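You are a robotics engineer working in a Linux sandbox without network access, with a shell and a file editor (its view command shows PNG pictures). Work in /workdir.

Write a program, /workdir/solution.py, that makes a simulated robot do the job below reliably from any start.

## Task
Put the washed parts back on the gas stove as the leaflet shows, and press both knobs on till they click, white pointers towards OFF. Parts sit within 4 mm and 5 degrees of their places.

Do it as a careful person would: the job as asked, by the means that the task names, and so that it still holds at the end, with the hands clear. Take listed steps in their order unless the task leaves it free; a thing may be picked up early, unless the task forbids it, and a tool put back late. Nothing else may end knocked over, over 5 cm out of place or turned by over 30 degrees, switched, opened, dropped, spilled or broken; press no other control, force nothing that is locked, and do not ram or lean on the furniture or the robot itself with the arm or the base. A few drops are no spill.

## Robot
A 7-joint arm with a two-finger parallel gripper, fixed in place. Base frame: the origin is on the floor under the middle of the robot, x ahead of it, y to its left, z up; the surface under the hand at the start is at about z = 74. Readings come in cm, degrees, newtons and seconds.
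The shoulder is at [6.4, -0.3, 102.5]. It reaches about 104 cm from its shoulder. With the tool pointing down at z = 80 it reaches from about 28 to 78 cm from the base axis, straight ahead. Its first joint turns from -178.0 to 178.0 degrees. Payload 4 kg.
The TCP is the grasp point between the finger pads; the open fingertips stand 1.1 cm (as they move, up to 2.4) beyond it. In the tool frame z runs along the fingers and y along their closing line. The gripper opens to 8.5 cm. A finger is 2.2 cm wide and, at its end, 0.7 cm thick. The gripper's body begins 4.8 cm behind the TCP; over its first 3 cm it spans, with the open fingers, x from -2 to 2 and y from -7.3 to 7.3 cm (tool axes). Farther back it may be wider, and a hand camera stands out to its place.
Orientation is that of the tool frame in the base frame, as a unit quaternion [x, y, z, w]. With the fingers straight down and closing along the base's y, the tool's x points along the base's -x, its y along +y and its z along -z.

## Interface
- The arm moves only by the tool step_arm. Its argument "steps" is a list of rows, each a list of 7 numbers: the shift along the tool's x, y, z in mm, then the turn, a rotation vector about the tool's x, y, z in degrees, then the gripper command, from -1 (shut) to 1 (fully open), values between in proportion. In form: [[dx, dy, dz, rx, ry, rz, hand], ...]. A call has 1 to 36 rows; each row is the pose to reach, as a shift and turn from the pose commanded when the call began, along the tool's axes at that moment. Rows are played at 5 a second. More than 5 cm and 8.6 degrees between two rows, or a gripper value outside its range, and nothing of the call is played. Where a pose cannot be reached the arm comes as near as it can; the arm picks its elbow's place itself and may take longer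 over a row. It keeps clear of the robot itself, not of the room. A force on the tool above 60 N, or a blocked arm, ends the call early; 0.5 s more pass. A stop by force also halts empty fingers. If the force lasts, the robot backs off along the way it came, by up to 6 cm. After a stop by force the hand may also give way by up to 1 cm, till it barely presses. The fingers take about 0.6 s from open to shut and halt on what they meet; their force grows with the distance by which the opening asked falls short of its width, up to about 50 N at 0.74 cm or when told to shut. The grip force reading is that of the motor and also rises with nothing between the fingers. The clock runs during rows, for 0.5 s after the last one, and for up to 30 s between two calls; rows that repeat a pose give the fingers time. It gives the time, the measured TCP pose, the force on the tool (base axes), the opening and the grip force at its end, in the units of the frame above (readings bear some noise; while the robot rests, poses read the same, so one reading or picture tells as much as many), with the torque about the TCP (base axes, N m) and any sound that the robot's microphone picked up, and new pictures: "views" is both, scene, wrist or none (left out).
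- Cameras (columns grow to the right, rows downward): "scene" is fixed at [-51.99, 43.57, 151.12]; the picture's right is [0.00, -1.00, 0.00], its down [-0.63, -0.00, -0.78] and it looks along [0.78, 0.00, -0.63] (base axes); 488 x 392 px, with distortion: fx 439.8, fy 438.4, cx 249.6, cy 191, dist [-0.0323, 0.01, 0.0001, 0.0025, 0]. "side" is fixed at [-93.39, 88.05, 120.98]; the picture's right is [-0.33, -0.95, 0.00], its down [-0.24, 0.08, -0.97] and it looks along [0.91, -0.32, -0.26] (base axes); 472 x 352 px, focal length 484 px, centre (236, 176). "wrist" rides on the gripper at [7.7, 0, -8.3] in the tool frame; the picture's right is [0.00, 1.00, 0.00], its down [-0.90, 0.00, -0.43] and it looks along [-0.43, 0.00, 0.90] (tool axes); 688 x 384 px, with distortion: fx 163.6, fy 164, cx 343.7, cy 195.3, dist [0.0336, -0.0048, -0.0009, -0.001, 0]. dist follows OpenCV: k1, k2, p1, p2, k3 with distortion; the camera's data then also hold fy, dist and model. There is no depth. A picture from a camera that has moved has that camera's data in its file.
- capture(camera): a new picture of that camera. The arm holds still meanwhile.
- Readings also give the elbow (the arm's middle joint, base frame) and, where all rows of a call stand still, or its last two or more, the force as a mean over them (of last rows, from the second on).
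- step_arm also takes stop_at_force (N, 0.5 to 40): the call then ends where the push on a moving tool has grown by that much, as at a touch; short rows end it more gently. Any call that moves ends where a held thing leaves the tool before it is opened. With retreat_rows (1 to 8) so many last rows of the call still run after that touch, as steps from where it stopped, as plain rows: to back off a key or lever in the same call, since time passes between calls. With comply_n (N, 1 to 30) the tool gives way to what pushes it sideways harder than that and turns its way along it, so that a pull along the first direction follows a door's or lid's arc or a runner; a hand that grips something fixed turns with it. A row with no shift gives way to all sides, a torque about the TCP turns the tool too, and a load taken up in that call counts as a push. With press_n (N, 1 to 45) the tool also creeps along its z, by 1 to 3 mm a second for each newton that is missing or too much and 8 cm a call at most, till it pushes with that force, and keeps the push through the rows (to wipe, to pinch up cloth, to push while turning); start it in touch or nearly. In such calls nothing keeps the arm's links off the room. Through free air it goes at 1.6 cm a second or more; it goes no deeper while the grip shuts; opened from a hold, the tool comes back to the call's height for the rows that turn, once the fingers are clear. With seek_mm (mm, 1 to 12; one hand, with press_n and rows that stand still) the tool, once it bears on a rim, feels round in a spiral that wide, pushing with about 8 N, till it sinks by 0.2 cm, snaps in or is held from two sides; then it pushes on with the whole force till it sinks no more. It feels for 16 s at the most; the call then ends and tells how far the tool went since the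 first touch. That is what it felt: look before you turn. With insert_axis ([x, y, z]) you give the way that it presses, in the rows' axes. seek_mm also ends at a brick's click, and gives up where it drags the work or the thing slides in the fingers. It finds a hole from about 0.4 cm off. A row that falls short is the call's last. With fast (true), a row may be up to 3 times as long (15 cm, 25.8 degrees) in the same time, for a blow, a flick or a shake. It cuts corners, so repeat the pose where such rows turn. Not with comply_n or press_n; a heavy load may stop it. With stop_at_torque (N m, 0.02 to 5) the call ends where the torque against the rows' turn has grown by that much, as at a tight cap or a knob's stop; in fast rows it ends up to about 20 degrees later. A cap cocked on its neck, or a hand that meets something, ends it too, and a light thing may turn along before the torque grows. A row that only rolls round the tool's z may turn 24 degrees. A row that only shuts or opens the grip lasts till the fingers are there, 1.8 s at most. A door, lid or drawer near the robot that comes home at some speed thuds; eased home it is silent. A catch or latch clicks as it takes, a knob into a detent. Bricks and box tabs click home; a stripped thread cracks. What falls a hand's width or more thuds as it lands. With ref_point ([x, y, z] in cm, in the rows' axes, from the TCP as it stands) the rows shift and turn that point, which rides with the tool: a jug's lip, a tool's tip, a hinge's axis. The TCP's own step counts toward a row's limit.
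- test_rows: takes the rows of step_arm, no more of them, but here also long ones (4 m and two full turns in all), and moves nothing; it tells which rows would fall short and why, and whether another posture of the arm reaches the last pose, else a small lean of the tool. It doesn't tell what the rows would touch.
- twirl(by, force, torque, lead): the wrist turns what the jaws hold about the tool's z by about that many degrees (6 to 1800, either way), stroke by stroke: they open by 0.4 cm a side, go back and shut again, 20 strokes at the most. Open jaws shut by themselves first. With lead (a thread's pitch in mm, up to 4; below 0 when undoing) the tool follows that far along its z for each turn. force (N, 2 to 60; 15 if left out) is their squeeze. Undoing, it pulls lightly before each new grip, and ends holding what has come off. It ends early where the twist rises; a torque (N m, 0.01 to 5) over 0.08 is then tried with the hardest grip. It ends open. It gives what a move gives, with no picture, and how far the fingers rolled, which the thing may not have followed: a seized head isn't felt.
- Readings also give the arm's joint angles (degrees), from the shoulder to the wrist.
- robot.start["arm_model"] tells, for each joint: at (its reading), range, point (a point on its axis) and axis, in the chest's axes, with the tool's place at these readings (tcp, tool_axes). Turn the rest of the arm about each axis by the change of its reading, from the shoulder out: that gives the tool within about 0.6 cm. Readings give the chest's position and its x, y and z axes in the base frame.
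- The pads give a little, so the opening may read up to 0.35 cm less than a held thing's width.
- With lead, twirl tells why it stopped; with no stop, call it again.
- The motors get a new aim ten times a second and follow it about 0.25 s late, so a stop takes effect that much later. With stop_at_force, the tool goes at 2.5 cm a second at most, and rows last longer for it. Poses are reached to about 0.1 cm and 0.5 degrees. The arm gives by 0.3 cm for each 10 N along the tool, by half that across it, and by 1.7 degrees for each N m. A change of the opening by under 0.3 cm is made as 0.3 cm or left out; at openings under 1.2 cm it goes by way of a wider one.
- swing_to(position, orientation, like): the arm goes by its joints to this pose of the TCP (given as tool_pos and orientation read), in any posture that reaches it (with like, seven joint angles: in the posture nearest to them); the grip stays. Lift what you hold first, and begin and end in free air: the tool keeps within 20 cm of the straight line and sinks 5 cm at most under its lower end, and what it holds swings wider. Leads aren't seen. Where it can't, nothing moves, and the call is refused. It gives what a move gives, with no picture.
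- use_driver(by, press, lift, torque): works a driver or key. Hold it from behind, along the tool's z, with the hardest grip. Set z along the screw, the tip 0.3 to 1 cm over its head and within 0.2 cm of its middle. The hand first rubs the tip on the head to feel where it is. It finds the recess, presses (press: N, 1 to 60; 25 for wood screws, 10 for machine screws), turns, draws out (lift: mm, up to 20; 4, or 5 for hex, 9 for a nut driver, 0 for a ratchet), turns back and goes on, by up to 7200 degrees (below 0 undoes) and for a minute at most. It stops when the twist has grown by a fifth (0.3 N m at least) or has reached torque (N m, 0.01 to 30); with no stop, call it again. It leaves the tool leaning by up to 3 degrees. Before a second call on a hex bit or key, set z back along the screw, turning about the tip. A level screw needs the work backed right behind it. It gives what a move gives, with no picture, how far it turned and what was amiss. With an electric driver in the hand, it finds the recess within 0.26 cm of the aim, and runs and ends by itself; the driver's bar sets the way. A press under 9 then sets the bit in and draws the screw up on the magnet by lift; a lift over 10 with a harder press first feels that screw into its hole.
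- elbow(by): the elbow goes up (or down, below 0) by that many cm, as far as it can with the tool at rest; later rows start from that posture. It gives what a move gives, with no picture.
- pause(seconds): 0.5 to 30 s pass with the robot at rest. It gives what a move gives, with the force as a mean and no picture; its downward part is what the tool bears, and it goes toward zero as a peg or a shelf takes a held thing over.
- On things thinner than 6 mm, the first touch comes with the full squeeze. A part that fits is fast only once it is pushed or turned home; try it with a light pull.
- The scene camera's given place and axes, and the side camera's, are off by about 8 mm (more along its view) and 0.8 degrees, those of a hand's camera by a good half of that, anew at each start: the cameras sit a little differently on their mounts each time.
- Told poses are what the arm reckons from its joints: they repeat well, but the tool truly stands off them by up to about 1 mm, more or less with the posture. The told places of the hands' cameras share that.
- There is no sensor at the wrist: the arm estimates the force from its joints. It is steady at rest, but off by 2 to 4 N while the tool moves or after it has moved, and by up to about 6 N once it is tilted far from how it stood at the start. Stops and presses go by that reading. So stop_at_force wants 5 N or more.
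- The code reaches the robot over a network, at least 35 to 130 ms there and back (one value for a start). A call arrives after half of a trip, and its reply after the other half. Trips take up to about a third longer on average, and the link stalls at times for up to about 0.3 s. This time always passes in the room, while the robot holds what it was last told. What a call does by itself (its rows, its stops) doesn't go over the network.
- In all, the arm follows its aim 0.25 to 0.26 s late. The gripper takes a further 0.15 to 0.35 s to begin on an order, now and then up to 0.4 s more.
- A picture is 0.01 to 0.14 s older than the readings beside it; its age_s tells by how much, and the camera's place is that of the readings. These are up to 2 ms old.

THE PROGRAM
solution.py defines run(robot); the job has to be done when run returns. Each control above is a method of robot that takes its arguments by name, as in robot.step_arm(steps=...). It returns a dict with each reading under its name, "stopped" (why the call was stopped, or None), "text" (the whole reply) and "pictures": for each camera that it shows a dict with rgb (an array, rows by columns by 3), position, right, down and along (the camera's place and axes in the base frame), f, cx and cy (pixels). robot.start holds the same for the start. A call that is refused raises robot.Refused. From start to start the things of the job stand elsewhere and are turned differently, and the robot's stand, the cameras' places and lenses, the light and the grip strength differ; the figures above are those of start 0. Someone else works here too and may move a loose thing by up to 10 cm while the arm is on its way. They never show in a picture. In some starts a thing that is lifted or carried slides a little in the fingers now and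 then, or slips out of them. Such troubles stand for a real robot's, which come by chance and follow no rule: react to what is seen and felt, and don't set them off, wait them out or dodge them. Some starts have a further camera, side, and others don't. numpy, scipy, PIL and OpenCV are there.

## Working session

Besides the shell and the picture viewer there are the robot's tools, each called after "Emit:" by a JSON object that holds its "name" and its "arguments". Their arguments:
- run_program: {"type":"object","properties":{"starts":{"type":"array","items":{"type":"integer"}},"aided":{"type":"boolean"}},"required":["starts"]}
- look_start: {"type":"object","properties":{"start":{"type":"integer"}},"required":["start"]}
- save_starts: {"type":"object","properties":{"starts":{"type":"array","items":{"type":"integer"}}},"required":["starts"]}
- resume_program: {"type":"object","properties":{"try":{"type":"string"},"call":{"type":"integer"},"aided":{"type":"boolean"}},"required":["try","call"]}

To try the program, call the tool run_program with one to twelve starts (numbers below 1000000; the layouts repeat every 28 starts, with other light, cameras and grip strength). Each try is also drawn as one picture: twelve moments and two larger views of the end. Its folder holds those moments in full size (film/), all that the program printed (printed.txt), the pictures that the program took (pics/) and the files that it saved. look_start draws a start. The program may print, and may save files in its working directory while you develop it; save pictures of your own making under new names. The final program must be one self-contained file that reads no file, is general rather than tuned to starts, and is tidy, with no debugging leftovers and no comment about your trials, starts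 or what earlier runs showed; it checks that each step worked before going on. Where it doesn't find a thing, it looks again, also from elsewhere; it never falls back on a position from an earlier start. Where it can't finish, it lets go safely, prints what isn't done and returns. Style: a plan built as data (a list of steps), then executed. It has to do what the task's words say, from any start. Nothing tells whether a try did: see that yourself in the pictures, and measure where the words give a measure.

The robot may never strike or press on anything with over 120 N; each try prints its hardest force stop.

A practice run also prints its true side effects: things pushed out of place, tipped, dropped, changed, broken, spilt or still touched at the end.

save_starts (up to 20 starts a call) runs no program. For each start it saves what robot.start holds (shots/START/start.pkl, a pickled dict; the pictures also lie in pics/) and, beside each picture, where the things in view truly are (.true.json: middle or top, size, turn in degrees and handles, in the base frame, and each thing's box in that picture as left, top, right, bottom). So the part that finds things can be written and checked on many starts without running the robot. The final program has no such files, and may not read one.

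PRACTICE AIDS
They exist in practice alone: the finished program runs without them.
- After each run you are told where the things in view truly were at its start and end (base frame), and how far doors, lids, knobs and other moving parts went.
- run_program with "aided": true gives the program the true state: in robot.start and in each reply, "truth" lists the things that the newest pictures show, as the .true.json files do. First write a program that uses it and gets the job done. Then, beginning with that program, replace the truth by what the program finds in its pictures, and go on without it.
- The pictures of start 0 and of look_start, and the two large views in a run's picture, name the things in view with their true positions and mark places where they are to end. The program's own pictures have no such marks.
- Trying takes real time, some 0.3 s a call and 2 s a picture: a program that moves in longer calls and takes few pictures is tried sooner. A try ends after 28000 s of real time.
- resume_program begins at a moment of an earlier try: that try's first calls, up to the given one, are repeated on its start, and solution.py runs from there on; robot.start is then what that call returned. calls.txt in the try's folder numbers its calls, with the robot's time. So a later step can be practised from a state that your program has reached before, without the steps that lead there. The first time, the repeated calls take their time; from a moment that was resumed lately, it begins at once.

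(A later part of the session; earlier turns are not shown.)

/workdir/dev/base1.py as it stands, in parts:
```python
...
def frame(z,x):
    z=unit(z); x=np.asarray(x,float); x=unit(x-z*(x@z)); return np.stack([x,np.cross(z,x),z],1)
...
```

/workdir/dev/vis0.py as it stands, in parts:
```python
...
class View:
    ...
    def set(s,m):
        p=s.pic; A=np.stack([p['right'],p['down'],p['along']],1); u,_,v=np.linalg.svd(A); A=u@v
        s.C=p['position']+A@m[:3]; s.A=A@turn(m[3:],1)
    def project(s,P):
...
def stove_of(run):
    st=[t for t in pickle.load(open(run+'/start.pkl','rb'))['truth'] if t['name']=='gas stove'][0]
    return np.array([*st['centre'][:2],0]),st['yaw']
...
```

View /workdir/pics/a.png

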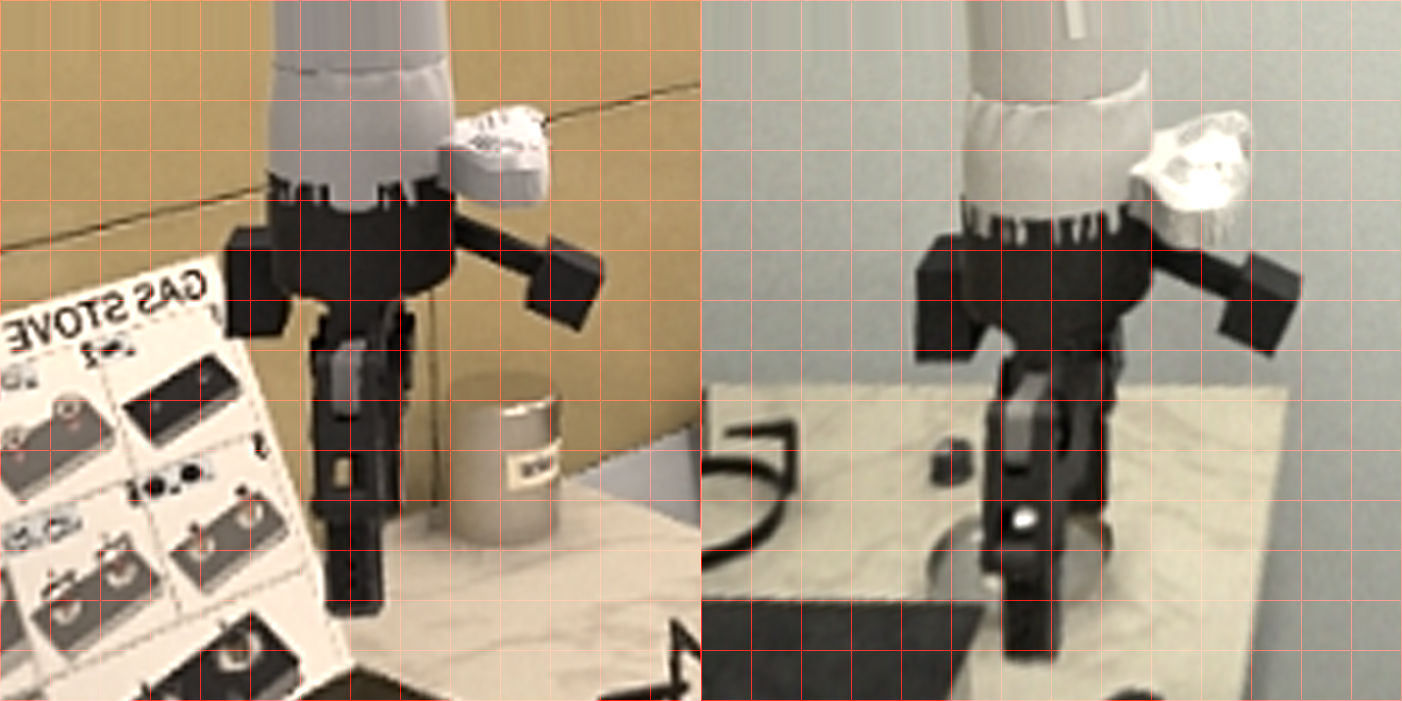

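View /workdir/pics/b.png

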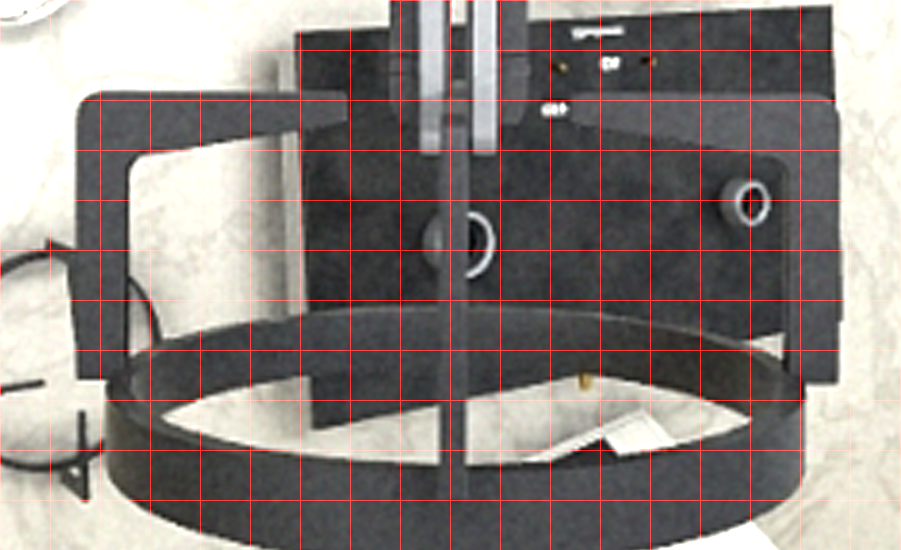

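```bash
mkdir -p /workdir/src; cd /workdir; cat > src/a_head.py <<'E'
"""Puts the washed parts back on the gas stove, in the leaflet's order.

The hand camera is first calibrated on the two burner stubs. Then each step of
PLAN is carried out alike: find the part, grasp it, measure how it sits in the
fingers, lower it onto its seat by feel, let go and check it from above.

Lengths are in cm, angles in degrees, forces in newtons. A pose is a position
and a rotation matrix; a part's pose is that of the middle of its underside.
"""
from collections import namedtuple

import cv2
import numpy as np
from scipy.optimize import least_squares
from scipy.spatial.transform import Rotation

# ------------------------------------------------------------------ the plan

# Seats are given in the stove's frame: origin on the glass midway between the
# burners, x to the cook's right, y to the back, where OFF is printed.
Step = namedtuple("Step", "title part seat")
PLAN = [
    Step("left drip tray", "large tray", (-13.5, 0, 0)),
    Step("right drip tray", "small tray", (13.5, 0, 0)),
    Step("left burner cup", "large cup", (-13.5, 0, 0.9)),
    Step("right burner cup", "small cup", (13.5, 0, 0.9)),
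    Step("left brass ring", "large ring", (-13.5, 0, 2.7)),
    Step("right brass ring", "small ring", (13.5, 0, 2.7)),
    Step("left burner cap", "large cap", (-13.5, 0, 3.9)),
    Step("right burner cap", "small cap", (13.5, 0, 3.9)),
    Step("left pan support", "large support", (-13.5, 0, 0)),
    Step("right pan support", "small support", (13.5, 0, 0)),
    Step("left knob", "knob", (-4.2, -11.87, 0.1)),
    Step("right knob", "knob", (4.2, -11.87, 0.1)),
]

# The stove: its glass (middle and half sizes), its height over the counter,
# and the rims of its two burner stubs (middle, inner and outer radius).
GLASS_MIDDLE, GLASS_HALF = np.array([0, -2.0, 0]), np.array([25, 13.5])
STOVE_HEIGHT = 7.75
STUBS = [((-13.5, 0, 1.8), 1.89, 2.33), ((13.5, 0, 1.8), 1.27, 1.76)]
COUNTER_GUESS = 74.0


class Trouble(Exception):
    """Something did not go as it should."""


# ------------------------------------------------------------------ geometry

X, Y, UP = np.eye(3)


def unit(v):
    return v / np.linalg.norm(v, axis=-1, keepdims=True)


def wrap(angle, period=360):
    return (angle + period / 2) % period - period / 2


def heading(angle):
    a = np.radians(angle)
    return np.stack([np.cos(a), np.sin(a), 0 * a], -1)


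def bearing(v):
    return np.degrees(np.arctan2(v[1], v[0]))


def apart(a, b):
    """Distance as seen from above."""
    return np.hypot(a[..., 0] - b[..., 0], a[..., 1] - b[..., 1])


def turn(axis, angle=1.0):
    return Rotation.from_rotvec(np.asarray(axis, float) * angle, degrees=True).as_matrix()


def rotvec(matrix):
    return Rotation.from_matrix(matrix).as_rotvec(degrees=True)


def box_corners(xs, ys, zs):
    return np.array([(x, y, z) for x in xs for y in ys for z in zs], float)


class Pose:
    def __init__(self, p, R=np.eye(3)):
        self.p, self.R = np.array(p, float), R

    def __call__(self, points):
        return np.asarray(points, float) @ self.R.T + self.p

    def __mul__(self, other):
        return Pose(self(other.p), self.R @ other.R)

    def __add__(self, shift):
        return Pose(self.p + shift, self.R)

    def inverse(self):
        return Pose(-self.p @ self.R, self.R.T)

    def local(self, points):
        return (np.asarray(points, float) - self.p) @ self.R

    @property
    def yaw(self):
        return bearing(self.R[:, 0])

    @property
    def tilt(self):
        return np.degrees(np.arccos(min(1.0, abs(self.R[2, 2]))))


def flat(p, yaw=0.0):
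    return Pose(p, turn(UP, yaw))


def pointing_down(yaw, lean=0.0):
    """Tool axes with the camera's side towards yaw, the fingers leant that way."""
    return turn(UP, yaw) @ turn(X, 180) @ turn(Y, lean)


# ------------------------------------------------------- the shapes of things

def fingertip(opening):
    """How far the fingertips stand beyond the TCP."""
    return np.sqrt(5.6 ** 2 - (opening / 2 - 0.5) ** 2) - 3.07 - 0.01 * (8.5 - opening)


def hand_pieces(opening):
    """The gripper as convex pieces, each a set of corners in the tool frame."""
    tip, y = fingertip(opening), opening / 2
    pieces = [box_corners((-2, 2), (-3.8, 3.8), (-5.0, -10))]
    for side in (-1, 1):
        knuckle = box_corners((-1.4, 1.4), (side * y, side * (y + 3.1)), (tip - 4.2, tip - 5.4))
        elbow = box_corners((-1.9, 1.9), (side * 1.0, side * (5.9 + y / 3)), (-6.0 - y / 4, -8.5))
        pieces += [box_corners((-1.1, 1.1), (side * y, side * (y + 0.75)), (tip, tip - 4.2)),
                   box_corners((-0.8, 0.8), (side * (y + 0.7), side * (y + 1.4)), (tip - 0.6, tip - 4.2)),
                   np.vstack([knuckle, elbow])]
    return pieces


WRIST_PIECES = [box_corners((6.5, 10.3), (-1.5, 1.5), (-8.0, -12)),
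                box_corners((-5.2, -2), (-1.8, 1.8), (-7.8, -12.5)),
                box_corners((3.5, 8), (-4.6, 4.6), (-12.5, -18)),
                box_corners((-3.5, 3.5), (-3.5, 3.5), (-10, -22))]

# Cross-sections (radius, height) of the large parts, and which of their
# corners show as rims. A small part is 0.6 less in every radius.
SECTIONS = {
    "tray": ([(2.55, 0), (6.15, 0), (6.62, 1.6), (6.5, 1.6), (6.0, 0.25), (2.65, 0.5)], [0, 1, 2, 4, 5]),
    "cup": ([(1.38, 0), (1.75, 0), (1.75, 0.9), (3.0, 0.9), (2.95, 2.35), (2.4, 2.4), (2.25, 1.95),
             (1.38, 1.43)], [0, 3, 4, 5, 6, 7]),
    "ring": ([(1.85, 0), (2.15, 0), (2.15, 0.6), (3.4, 0.6), (3.4, 1.3), (3.13, 1.8), (1.85, 1.8)],
             [0, 3, 4, 5, 6]),
    "cap": ([(0, 0), (1.65, 0), (1.65, 0.6), (2.9, 0.6), (2.9, 1.3), (0, 1.55)], [3, 4]),
    "support": ([(6.85, 0), (7.3, 0), (7.3, 1.6), (6.85, 1.6)], [0, 1, 2, 3]),
    "knob": ([(0, 0), (1.85, 0), (1.85, 0.35), (1.65, 0.4), (1.55, 2.2), (0, 2.2)], [1, 2, 4]),
}
PRONG = [(6.95, 1.1), (8.0, 1.1), (8.0, 6.8), (2.8, 6.8), (2.8, 6.25), (6.95, 5.55)]
PRONG_HALF = 0.2
POINTER = [(0, -0.16), (1.45, -0.16), (1.45, 0.16), (0, 0.16)]

# The rims that show from straight above, by which a part is first recognised.
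TOP_RIMS = {"tray": [2, 4, 5], "cup": [4, 5, 7], "ring": [4, 6], "cap": [4], "support": [2, 0], "knob": [4, 2]}


def along_polygon(corners, spacing):
    """Points spread along a closed polygon's sides, and the sides' directions."""
    points, directions = [], []
    for a, b in zip(corners, np.roll(corners, -1, 0)):
        n = max(1, int(np.linalg.norm(b - a) / spacing))
        points.append(a + (b - a) * ((np.arange(n) + 0.5) / n)[:, None])
        directions.append(np.tile(unit(b - a), (n, 1)))
    return np.vstack(points), np.vstack(directions)


class Shape:
    """A part as a solid, with the edges that a camera may see on it."""
    CELL = 0.02

    def __init__(self, name):
        self.name, self.kind = name, name.split()[-1]
        self.less = 0.6 if name.startswith("small") else 0.0
        section, rims = SECTIONS[self.kind]
        self.section = self._sized(section)
        self.prong = self._sized(PRONG) if self.kind == "support" else None
        self.radius, self.height = (self.section if self.prong is None else self.prong).max(0)
        self.period = {"support": 90, "knob": 360}.get(self.kind)
        self.body = self._raster(self.section)
        edges = []
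        for r, z in self.section[rims]:
            angles = np.linspace(0, 360, int(30 + 9 * r), endpoint=False)
            edges.append((r * heading(angles) + z * UP, heading(angles + 90)))
        if self.kind == "knob":
            edges.append(along_polygon(np.c_[POINTER, np.full(4, self.height)], 0.1))
        if self.kind == "support":
            self.plate = self._raster(self.prong)
            for side in (-PRONG_HALF, PRONG_HALF):
                points, directions = along_polygon(np.insert(self.prong, 1, side, axis=1), 0.5)
                edges += [(points @ turn(UP, a), directions @ turn(UP, a)) for a in (0, 90, 180, 270)]
        self.points, self.tangents = (np.vstack(e) for e in zip(*edges))

    def _sized(self, section):
        return np.array([(max(r - self.less, 0), z) for r, z in section])

    def _raster(self, section):
        image = np.zeros((400, 450), np.uint8)
        cv2.fillPoly(image, [np.round(section / self.CELL).astype(np.int32) + (0, 5)], 1)
        return cv2.erode(image, np.ones((3, 3))) > 0

    def _within(self, raster, r, z):
        return raster[np.clip(z / self.CELL + 5.5, 0, 399).astype(int), np.clip(r / self.CELL + 0.5, 0, 449).astype(int)]

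    def contains(self, points):
        x, y, z = np.moveaxis(points, -1, 0)
        inside = self._within(self.body, np.hypot(x, y), z)
        if self.kind == "support":
            x, y = np.abs(x), np.abs(y)
            inside |= (np.minimum(x, y) < PRONG_HALF - 0.02) & self._within(self.plate, np.maximum(x, y), z)
        return inside

    def edges_from(self, eye):
        """The edge points that show from an eye in the part's frame. A black part shows mainly by its outline."""
        reach = np.geomspace(0.08, 2 * self.radius, 160 if self.kind == "support" else 40)
        rays = unit(eye - self.points)[:, None] * reach[:, None]
        shown = ~self.contains(self.points[:, None] + rays).any(1)
        if self.kind in ("support", "cap", "knob"):
            outline = ~self.contains(self.points[:, None] - rays).any(1)
            shown &= outline | ((self.kind == "knob") & (self.points[:, 2] > 2))
        return self.points[shown], self.tangents[shown]


SHAPES = {step.part: Shape(step.part) for step in PLAN}


E
cat > src/b_vision.py <<'E'
# -------------------------------------------------------------------- vision

class View:
    """A picture with its camera. mount is how the camera truly sits, against how it is said to."""

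    def __init__(self, picture, mount=np.zeros(6), tool=None, opening=8.5):
        self.picture, self.tool = picture, tool
        self.rgb = picture["rgb"].astype(np.float32)
        self.grey = self.rgb.mean(2)
        u, _, v = np.linalg.svd(np.stack([picture[k] for k in ("right", "down", "along")], 1))
        self.said = Pose(picture["position"], u @ v)
        self.remount(mount)
        self.free = np.zeros(self.grey.shape, np.float32)
        self.free[2:-2, 2:-2] = 1
        self._slopes = {}
        if tool is not None:
            for piece in hand_pieces(opening):
                self.free = self.without(tool(piece), 2 if mount.any() else 9)

    def remount(self, mount):
        self.camera = self.said * Pose(mount[:3], turn(mount[3:]))

    def without(self, corners, margin):
        """The mask of usable pixels, less those that a convex body covers."""
        points = (corners[:, None] + (corners[None] - corners[:, None]) * np.linspace(0, 1, 9)[:, None, None, None])
        points = points.reshape(-1, 3)
        points = points[self.camera.local(points)[:, 2] > 0.3]
        mask = self.free.copy()
        if len(points):
            hull = cv2.convexHull(self.project(points).clip(-3000, 3000).astype(np.int32))
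            cv2.fillConvexPoly(mask, hull, 0)
            cv2.polylines(mask, [hull], True, 0, 2 * margin)
        return mask

    def project(self, points):
        c = self.picture
        q = self.camera.local(points)
        depth = np.maximum(q[..., 2], 1e-3)
        x, y = q[..., 0] / depth, q[..., 1] / depth
        k1, k2, p1, p2, k3 = c.get("dist", np.zeros(5))
        r = np.minimum(x * x + y * y, 7)
        gain = 1 + r * (k1 + r * (k2 + r * k3))
        return np.stack([c["cx"] + c["f"] * (x * gain + 2 * p1 * x * y + p2 * (r + 2 * x * x)),
                         c["cy"] + c.get("fy", c["f"]) * (y * gain + p1 * (r + 2 * y * y) + 2 * p2 * x * y)], -1)

    def at(self, image, points):
        """The image's values where these points appear; zero outside it."""
        pixels = self.project(points).clip(-9, 9999).astype(np.float32)
        values = cv2.remap(image, pixels.reshape(-1, pixels.shape[-2], 2), None, cv2.INTER_LINEAR)
        return values.reshape(pixels.shape[:-1] + image.shape[2:])

    def slopes(self, blur):
        """Edge strength and direction (as a doubled angle), scaled by the strongest edge nearby."""
        if blur not in self._slopes:
            smooth = cv2.GaussianBlur(np.sqrt(self.rgb + 10), (0, 0), blur)
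            gx, gy = cv2.Scharr(smooth, -1, 1, 0) / 32, cv2.Scharr(smooth, -1, 0, 1) / 32
            size = np.sqrt((gx * gx + gy * gy).mean(2)) + 1e-6
            scale = cv2.GaussianBlur(cv2.dilate(size, np.ones((7, 7))), (0, 0), 1.5) + 0.12 / blur
            field = np.dstack([size * size, (gx * gx - gy * gy).mean(2), 2 * (gx * gy).mean(2)])
            self._slopes[blur] = field * (self.free / size / scale)[..., None]
        return self._slopes[blur]


def grid(centre, half, cell):
    steps = np.arange(-round(half / cell), round(half / cell) + 1) * cell
    return centre + steps[None, :, None] * X + steps[:, None, None] * Y


def peak(scores):
    return np.unravel_index(np.argmax(scores), scores.shape)


def band_mean(image, inner, outer, cell):
    offsets = grid(np.zeros(3), outer + cell, cell)
    r = apart(offsets, np.zeros(3))
    kernel = np.clip((outer - r) / cell + 0.5, 0, 1) * (np.clip((r - inner) / cell + 0.5, 0, 1) if inner else 1)
    return cv2.filter2D(image, -1, (kernel / kernel.sum()).astype(np.float32))


def ramp(value, bad, good):
    return np.clip((value - bad) / (good - bad), 0, 1)


def guess_stove(views):
    """The likeliest pose of the stove: a dark oblong on a light ground, its front towards the robot."""
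    places = grid(np.array([*SHOULDER[:2], COUNTER_GUESS + STOVE_HEIGHT]), 130, 1.0)
    dark = np.zeros(places.shape[:2], np.float32)
    for view in views:
        seen = view.at(view.free, places)
        ratio = view.at(view.grey, places) / np.percentile(view.grey, 85)
        dark += seen * (2 * ramp(ratio, 0.6, 0.35) - 1) / len(views)
    offsets, distance = grid(np.zeros(3), 34, 1.0), apart(places, SHOULDER)
    best = (-np.inf, None)
    for yaw in range(0, 180, 2):
        outside = (np.abs(offsets @ turn(UP, yaw))[..., :2] - GLASS_HALF).max(-1)
        inner, border = (outside < 0) * (1.0 + 2 * (outside > -3)), (outside > 0) & (outside < 3)
        scores = cv2.filter2D(dark, -1, (inner / inner.sum() - border / border.sum()).astype(np.float32))
        scores[(distance < 35) | (distance > 95)] = -9
        if scores.max() > best[0]:
            middle = places[peak(scores)]
            facing = heading(yaw + 90) @ (middle - SHOULDER) > 0
            best = (scores.max(), flat(middle, yaw if facing else yaw + 180) * Pose(-GLASS_MIDDLE))
    return best[1]


def find_stub(view, centre, inner, outer, reach):
    """Where a stub's bright rim lies, within reach of centre and at that height, or None."""
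    cell, half = 0.05, outer + 0.6
    if view.at(view.free, centre + outer * heading(np.arange(0, 360, 15))).min() < 1:
        return None
    r = apart(grid(centre, half, cell), centre)
    template = cv2.GaussianBlur(((r > inner) & (r < outer)).astype(np.float32), (0, 0), 1.5)
    scores = cv2.matchTemplate(view.at(view.grey, grid(centre, half + reach, cell)), template, cv2.TM_CCOEFF_NORMED)
    if scores.max() < 0.6:
        return None
    centre = centre + cell * (np.array([*peak(scores)[::-1], 0]) - (X + Y) * (len(scores) - 1) / 2)
    rays, steps = heading(np.arange(0, 360, 7.5)), np.arange(-0.3, 0.301, 0.02)
    for _ in range(3):
        rows, misses = [], []
        for radius, sign in ((inner, 1), (outer, -1)):
            rise = sign * np.gradient(view.at(view.grey, centre + rays[:, None] * (radius + steps)[:, None]), axis=1)
            weight = np.maximum(rise - 0.5 * rise.max(1, keepdims=True), 0) + 1e-9
            rows.append(np.c_[rays[:, :2], np.full(len(rays), sign), np.ones(len(rays))])
            misses.append(weight @ steps / weight.sum(1))
        rows, misses = np.vstack(rows), np.concatenate(misses)
        shift = least_squares(lambda x: rows @ x - misses, np.zeros(4), loss="soft_l1", f_scale=0.03).x
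        centre = centre + [shift[0], shift[1], 0]
    return centre


def calibrate(views, stove):
    """Finds the camera's mount and the stove's pose from many views of the stubs."""
    def residuals(x):
        for view in views:
            view.remount(x[:6])
        pose = flat(x[6:9], x[9])
        return np.concatenate([view.project(pose(stub)) - pixel for view, stub, pixel in seen] + [x[:6] * 0.3])

    x = np.r_[np.zeros(6), stove.p, stove.yaw]
    for reach in (2.0, 0.8, 0.5):
        seen = []
        for view in views:
            for stub, inner, outer in STUBS:
                centre = find_stub(view, flat(x[6:9], x[9])(stub), inner, outer, reach)
                if centre is not None:
                    seen.append((view, stub, view.project(centre)))
        if len(seen) < 10:
            raise Trouble("the burner stubs showed in too few pictures")
        x = least_squares(residuals, x, loss="soft_l1", f_scale=0.3).x
        error = np.percentile(np.abs(residuals(x)), 80)
    if error > 0.8:
        raise Trouble("the pictures of the burner stubs disagree")
    return x[:6], flat(x[6:9], x[9])


def edge_scores(view, points, tangents, blur):
    """For each row of edge points, how well the picture's edges follow them."""
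    direction = unit(view.project(points + 0.02 * tangents) - view.project(points) + 1e-9)
    size, cos2, sin2 = np.moveaxis(view.at(view.slopes(blur), points), -1, 0)
    u, v = direction[..., 0], direction[..., 1]
    across = -(cos2 * (u * u - v * v) + sin2 * 2 * u * v)
    return (0.75 * across + 0.25 * size).mean(-1)


def fit(view, shape, pose, spread, axes=np.eye(3), pivot=None):
    """Moves a part's pose till its edges lie on the picture's, and tells how well they do.

    spread is how far it may plausibly shift along and turn about the axes."""
    spread, rng = np.array(spread, float), np.random.default_rng(0)
    pivot = pose(UP * shape.height / 2) if pivot is None else pivot
    mean, root, best = np.zeros(6), np.eye(6), pose
    for blur in (2.0, 2.0, 1.2, 1.2, 1.2, 0.7, 0.7, 0.7, 0.7, 0.7):
        points, tangents = shape.edges_from(best.local(view.camera.p))
        usable = view.at(view.free, best(points)) > 0.5
        if usable.mean() < 0.3:
            return pose, 0.0
        points, tangents = pose(points[usable]) - pivot, tangents[usable] @ pose.R.T
        tries = mean + rng.normal(size=(50 * np.count_nonzero(spread), 6)) @ root
        turns = Rotation.from_rotvec(-(tries * spread)[:, 3:] @ axes.T, degrees=True).as_matrix()
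        moved = points @ turns + (pivot + (tries * spread)[:, :3] @ axes.T)[:, None]
        scores = edge_scores(view, moved, tangents @ turns, blur) - 0.002 * (tries[:, spread > 0] ** 2).sum(1)
        top = tries[np.argsort(-scores)[:len(tries) // 10]]
        mean = top.mean(0)
        root = np.linalg.cholesky(1.5 * np.cov(top.T) + 0.1 * root.T @ root).T
        spin = turn(axes @ (mean * spread)[3:])
        best = Pose(pivot + spin @ (pose.p - pivot) + axes @ (mean * spread)[:3], spin @ pose.R)
    return best, float(scores.max())


def pointer_angle(view, shape, pose):
    """The angle of a knob's white pointer in the knob's frame, and how much it stands out."""
    angles = np.arange(0, 360, 3.0)
    spokes = heading(angles)[:, None] * np.linspace(0.4, 1.2, 9)[:, None] + UP * shape.height
    light = view.at(view.grey, pose(spokes)).mean(1)
    light = sum(np.roll(light, k) for k in range(-2, 3))
    return angles[np.argmax(light)], light.max() / (np.median(light) + 1)


def measure(view, shape, centre, slack=0.3):
    """The pose of a part that stands upright near centre, and the score of the match."""
    pose, spin = flat(centre), 0
    if shape.kind == "support":
        options = [flat(centre, yaw) for yaw in range(0, 90, 3)]
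        edges = [shape.edges_from(option.local(view.camera.p)) for option in options]
        scores = [edge_scores(view, option(p), t @ option.R.T, 2.0) for option, (p, t) in zip(options, edges)]
        pose, spin = options[np.argmax(scores)], 2
    if shape.kind == "knob":
        pose = fit(view, shape, pose, (slack, slack, 0, 0, 0, 0))[0]
        angle, contrast = pointer_angle(view, shape, pose)
        if contrast < 1.25:
            return pose, 0.0
        pose, spin, slack = flat(pose.p, angle), 5, 0.08
    return fit(view, shape, pose, (slack, slack, 0, 0, 0, spin))


Sighting = namedtuple("Sighting", "shape pose score")


def scan(view, floor, free):
    """The parts that stand on the level floor below the camera, best match first."""
    height = view.camera.p[2] - floor
    cell = np.clip(height / 170, 0.12, 0.25)
    places = grid(np.array([*view.camera.p[:2], floor]), min(1.1 * height + 8, 42), cell)
    layers, found = {}, []

    def layer(z):
        z = round(z * 2) / 2
        if z not in layers:
            rgb = view.at(view.rgb, places + z * UP)
            smooth = cv2.GaussianBlur(np.sqrt(rgb + 10), (0, 0), 1.0)
            gx, gy = cv2.Scharr(smooth, -1, 1, 0) / 32, cv2.Scharr(smooth, -1, 0, 1) / 32
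            seen = view.at(free, places + z * UP)
            gain = seen / ((gx * gx + gy * gy).mean(2) + 0.07 ** 2)
            layers[z] = (gain * (gx * gx - gy * gy).mean(2), gain * 2 * (gx * gy).mean(2), seen,
                         rgb.mean(2) + 1, (rgb[..., 0] - rgb[..., 2]) / (rgb[..., 0] + rgb[..., 2] + 10))
        return layers[z]

    def rim_score(r, z):
        offsets = grid(np.zeros(3), r + 2 * cell, cell)
        angle = 2 * np.arctan2(offsets[..., 1], offsets[..., 0])
        kernel = np.maximum(1 - np.abs(apart(offsets, np.zeros(3)) - r) / cell, 0)
        return sum(cv2.filter2D(field, -1, (kernel * wave(angle) / kernel.sum()).astype(np.float32))
                   for field, wave in zip(layer(z), (np.cos, np.sin)))

    for shape in SHAPES.values():
        rims = shape.section[TOP_RIMS[shape.kind]]
        (outer, z), inner = rims[0], rims[-1][0]
        _, _, seen, grey, yellow = layer(z)
        if shape.kind in ("cap", "knob"):
            inner = 0
        shade = band_mean(grey, inner, outer - 0.1, cell) / band_mean(grey, outer + 0.6, outer + 1.4, cell)
        brass = ramp(band_mean(yellow, inner, outer - 0.1, cell), 0.2, 0.4)
        if shape.kind == "ring":
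            colour = brass
        elif shape.kind in ("tray", "cup"):
            colour = (1 - brass) * ramp(shade, 0.45, 0.6)
        else:
            colour = (1 - brass) * ramp(shade, 0.9, 0.7)
        scores = np.mean([rim_score(*rim) for rim in rims], 0) * colour
        scores *= (band_mean(seen, 0, outer, cell) > 0.75) & (apart(places, view.camera.p) < 1.1 * height)
        for _ in range(3):
            index = peak(scores)
            if scores[index] < 0.3:
                break
            pose, score = measure(view, shape, places[index])
            found.append(Sighting(shape, pose, score * colour[index]))
            scores[apart(places, places[index]) < shape.radius] = 0
    kept = []
    for new in sorted(found, key=lambda s: -s.score):
        if new.score > MATCH and not any(overlap(new, old) for old in kept):
            kept.append(new)
    return kept


def overlap(a, b):
    """Whether two sightings claim the same spot. A small thing may lie inside a tray or a support."""
    small, large = sorted((a.shape.radius, b.shape.radius))
    return apart(a.pose.p, b.pose.p) < 0.7 * (small + large)


MATCH = 0.2
SHOULDER = np.array([6.0, 0.0, 102.5])


E
cat > dev/lib.py <<'E'
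import glob,pickle,os,sys,time
src=''.join(open(f).read() for f in sorted(glob.glob('/workdir/src/*.py')))
exec(compile(src,'core','exec'))
from PIL import Image
np.set_printoptions(precision=2,suppress=True,linewidth=200)
def load(f,m=np.zeros(6)):
    d=pickle.load(open(f,'rb')); v=View(d['pic'],m,Pose(d['pos'],Rotation.from_quat(d['q']).as_matrix()),d['w']); v.d=d; return v
def short(n):
    w=n.split(); return 'knob' if w[-1]=='knob' else w[0]+' '+w[-1]
def true_stove(truth):
    st=[t for t in truth if t['name']=='gas stove'][0]; return flat([*st['centre'][:2],81.75],st['yaw'])*Pose([0,.93,0])
def draw(v,items,k=3):
    im=cv2.resize(v.rgb.astype(np.uint8),None,fx=k,fy=k,interpolation=cv2.INTER_CUBIC)
    cs,_=cv2.findContours(cv2.resize((v.free>.5).astype(np.uint8),None,fx=k,fy=k,interpolation=cv2.INTER_NEAREST),cv2.RETR_LIST,cv2.CHAIN_APPROX_SIMPLE); cv2.drawContours(im,cs,-1,(0,128,255),1)
    for sh,pose in items:
        p,t=sh.edges_from(pose.local(v.camera.p))
        for u in (v.project(pose(p))+.5)*k-.5: cv2.circle(im,tuple(int(x) for x in np.round(u)),1,(255,0,0),-1)
    return im
def crop(v,sh,pose,size=320,k=4):
    im=draw(v,[(sh,pose)],k); u=v.project(pose(sh.points))*k; c=(u.min(0)+u.max(0))/2; h=int((u.max(0)-u.min(0)).max()*.65)+10
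    return cv2.resize(cv2.getRectSubPix(im,(2*h,2*h),tuple(float(x) for x in c)),(size,size),interpolation=cv2.INTER_AREA)
def sheet(ims,cols,out='/workdir/pics/a.png'):
    ims=list(ims)+[ims[0]*0]*(-len(ims)%cols)
    Image.fromarray(np.vstack([np.hstack(ims[i:i+cols]) for i in range(0,len(ims),cols)])).save(out)
E
cat > /tmp/t.py <<'E'
exec(open('/workdir/dev/lib.py').read())
print([round(fingertip(w),2) for w in (8.5,6,3.5,0)])
for s in range(28):
    d=pickle.load(open(f'shots/{s}/start.pkl','rb')); import json
    T=true_stove(json.load(open(f'shots/{s}/pics/000_scene.true.json'))['things'])
    tool=Pose(d['tool_pos'],Rotation.from_quat(d['orientation']).as_matrix())
    V=[View(d['pictures']['scene']),View(d['pictures']['wrist'],tool=tool)]
    t=time.time(); g=guess_stove(V); print(s,(g.p-T.p)[:2],round(wrap(g.yaw-T.yaw)),end=' | ')
print(time.time()-t)
for run in ['runs/007_start0','runs/007_start15','runs/007_start22']:
    st=pickle.load(open(run+'/start.pkl','rb')); T=true_stove(st['truth'])
    V=[load(f) for f in sorted(glob.glob(run+'/cal*.pkl')+glob.glob(run+'/stub*.pkl'))]
    t=time.time(); m,S=calibrate(V,T+[.7,-.5,0]); print(m,S.p-T.p,S.yaw-T.yaw,time.time()-t); pickle.dump((m,S.p,S.yaw),open(run+'/mount.pk','wb'))
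    for f in sorted(glob.glob(run+'/survey[025].pkl')):
        v=load(f,m); t=time.time()
        free=v.without(S(GLASS_MIDDLE+box_corners((-25,25),(-13.5,13.5),(0,-7))),1)
        out=[]
        for s in scan(v,74,free):
            tr=min([u for u in v.d['truth']],key=lambda u:apart(np.array(u['centre']),s.pose.p)); e=apart(np.array(tr['centre']),s.pose.p)
            out.append(f"{s.shape.name} {s.score:.2f} "+(f"{e:.2f}" if short(tr['name'])==s.shape.name and e<1 else f'WRONG({short(tr["name"])} {e:.1f})'))
        print(' ',f[-11:],round(time.time()-t,1),'; '.join(out))
E
python3 /tmp/t.py
```

```text
[np.float64(1.09), np.float64(1.92), np.float64(2.34), np.float64(2.42)]
0 [1.24 1.07] 0 | 1 [-0.62 -0.37] -1 | 2 [2.06 0.76] 1 | 3 [-0.4  -0.59] 1 | 4 [-0.73 -0.62] -1 | 5 [-0.23 -0.96] 0 | 6 [-1.52  1.03] -1 | 7 [1.38 1.33] -1 | 8 [-1.12  0.63] -1 | 9 [0.27 0.59] 1 | 10 [-0.97  0.48] 1 | 11 [ 1.17 -0.06] 0 | 12 [-0.75 -2.65] -1 | 13 [-0.93 -0.07] 0 | 14 [-0.02 -0.47] -1 | 15 [-1.47 -2.32] 1 | 16 [-2.67  1.28] 1 | 17 [-1.2  -0.28] 0 | 18 [ 0.17 -0.18] 1 | 19 [ 1.36 -0.94] -1 | 20 [-0.53  0.22] 1 | 21 [-1.63  0.64] 0 | 22 [-0.93  0.58] -1 | 23 [-0.66 -0.14] 0 | 24 [1.28 0.53] 3 | 25 [-0.1  -0.09] 1 | 26 [-0.55  0.65] 1 | 27 [-0.01  1.82] 0 | 0.32776641845703125
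[-0.24  0.11  0.73  0.18 -0.    0.33] [-0.09  0.07  0.01] -0.29607672771289373 0.4972829818725586
  survey0.pkl 3.8 small cap 0.79 0.06; large cap 0.76 0.05; large ring 0.64 0.07; small ring 0.57 0.07; small tray 0.50 0.13; large cap 0.44 WRONG(large cup 11.8); large cup 0.44 0.31; large tray 0.44 0.19; small cup 0.39 0.14
  survey2.pkl 2.5 large cap 0.80 0.08; large support 0.62 0.06; small ring 0.58 0.17; knob 0.58 0.19; small tray 0.49 0.05; small cup 0.35 WRONG(large cup 0.6); large cap 0.35 WRONG(large cap 12.1)
  survey5.pkl 2.6 small cap 0.76 0.06; knob 0.53 0.05; large tray 0.53 0.05; large ring 0.52 0.06; large cap 0.31 WRONG(small cap 16.2); small cap 0.30 WRONG(small cap 12.2)
[ 0.12  0.16 -0.32 -0.07 -0.14 -0.18] [-0.04 -0.   -0.05] 0.36005841141435013 0.4973154067993164
  survey0.pkl 3.5 small cap 0.79 0.07; large cap 0.78 0.07; large ring 0.64 0.12; small tray 0.53 0.14; large cup 0.47 0.24; small support 0.46 0.12; large cap 0.44 WRONG(large cup 13.4); small cup 0.42 0.15; large cup 0.38 WRONG(small ring 0.1); large tray 0.37 0.56
  survey2.pkl 2.6 large cap 0.80 0.06; large support 0.61 0.12; knob 0.58 0.10; small tray 0.49 0.05; large cap 0.37 WRONG(large cap 9.8)
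  survey5.pkl 2.7 small cap 0.74 0.20; knob 0.58 0.10; small support 0.55 0.08; large ring 0.50 0.06; large tray 0.48 0.11; small cup 0.42 0.10; large cap 0.36 WRONG(small cap 8.1)
[-0.12  0.07  0.43  0.22 -0.07 -0.11] [ 0.07 -0.1  -0.03] 0.26233908582395316 0.44196152687072754
  survey0.pkl 2.9 large cap 0.72 0.05; knob 0.54 0.09; large cup 0.53 0.03; large ring 0.47 0.04; small cup 0.41 0.02; large tray 0.40 0.38; large cup 0.38 WRONG(small ring 0.1); small cap 0.30 WRONG(small cup 17.7)
  survey2.pkl 2.1 large cap 0.82 0.11; small ring 0.59 0.29; knob 0.56 0.12; small tray 0.47 0.23; large cap 0.26 WRONG(small ring 13.2); small cap 0.26 WRONG(small ring 13.1); knob 0.26 WRONG(large support 8.2); large tray 0.25 WRONG(large support 2.5)
  survey5.pkl 2.5 small cap 0.76 0.08; large ring 0.64 0.08; knob 0.59 0.09; large tray 0.51 0.16; large cap 0.26 WRONG(large tray 15.6)
```

```bash
cd /workdir; cat > /tmp/t.py <<'E'
exec(open('/workdir/dev/lib.py').read())
ims=[]
for run,f in [('runs/007_start15','survey0'),('runs/007_start22','survey2'),('runs/007_start0','survey5')]:
    m,p,y=pickle.load(open(run+'/mount.pk','rb')); S=flat(p,y)
    v=load(f'{run}/{f}.pkl',m)
    free=v.without(S(GLASS_MIDDLE+box_corners((-25,25),(-13.5,13.5),(0,-7))),1)
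    ims.append(draw(v,[(s.shape,s.pose) for s in scan(v,74,free)],2)[:560 if len(ims)<2 else None])
Image.fromarray(np.vstack(ims)).save('pics/a.png')
E
python3 /tmp/t.py
```

```text
(no output)
```

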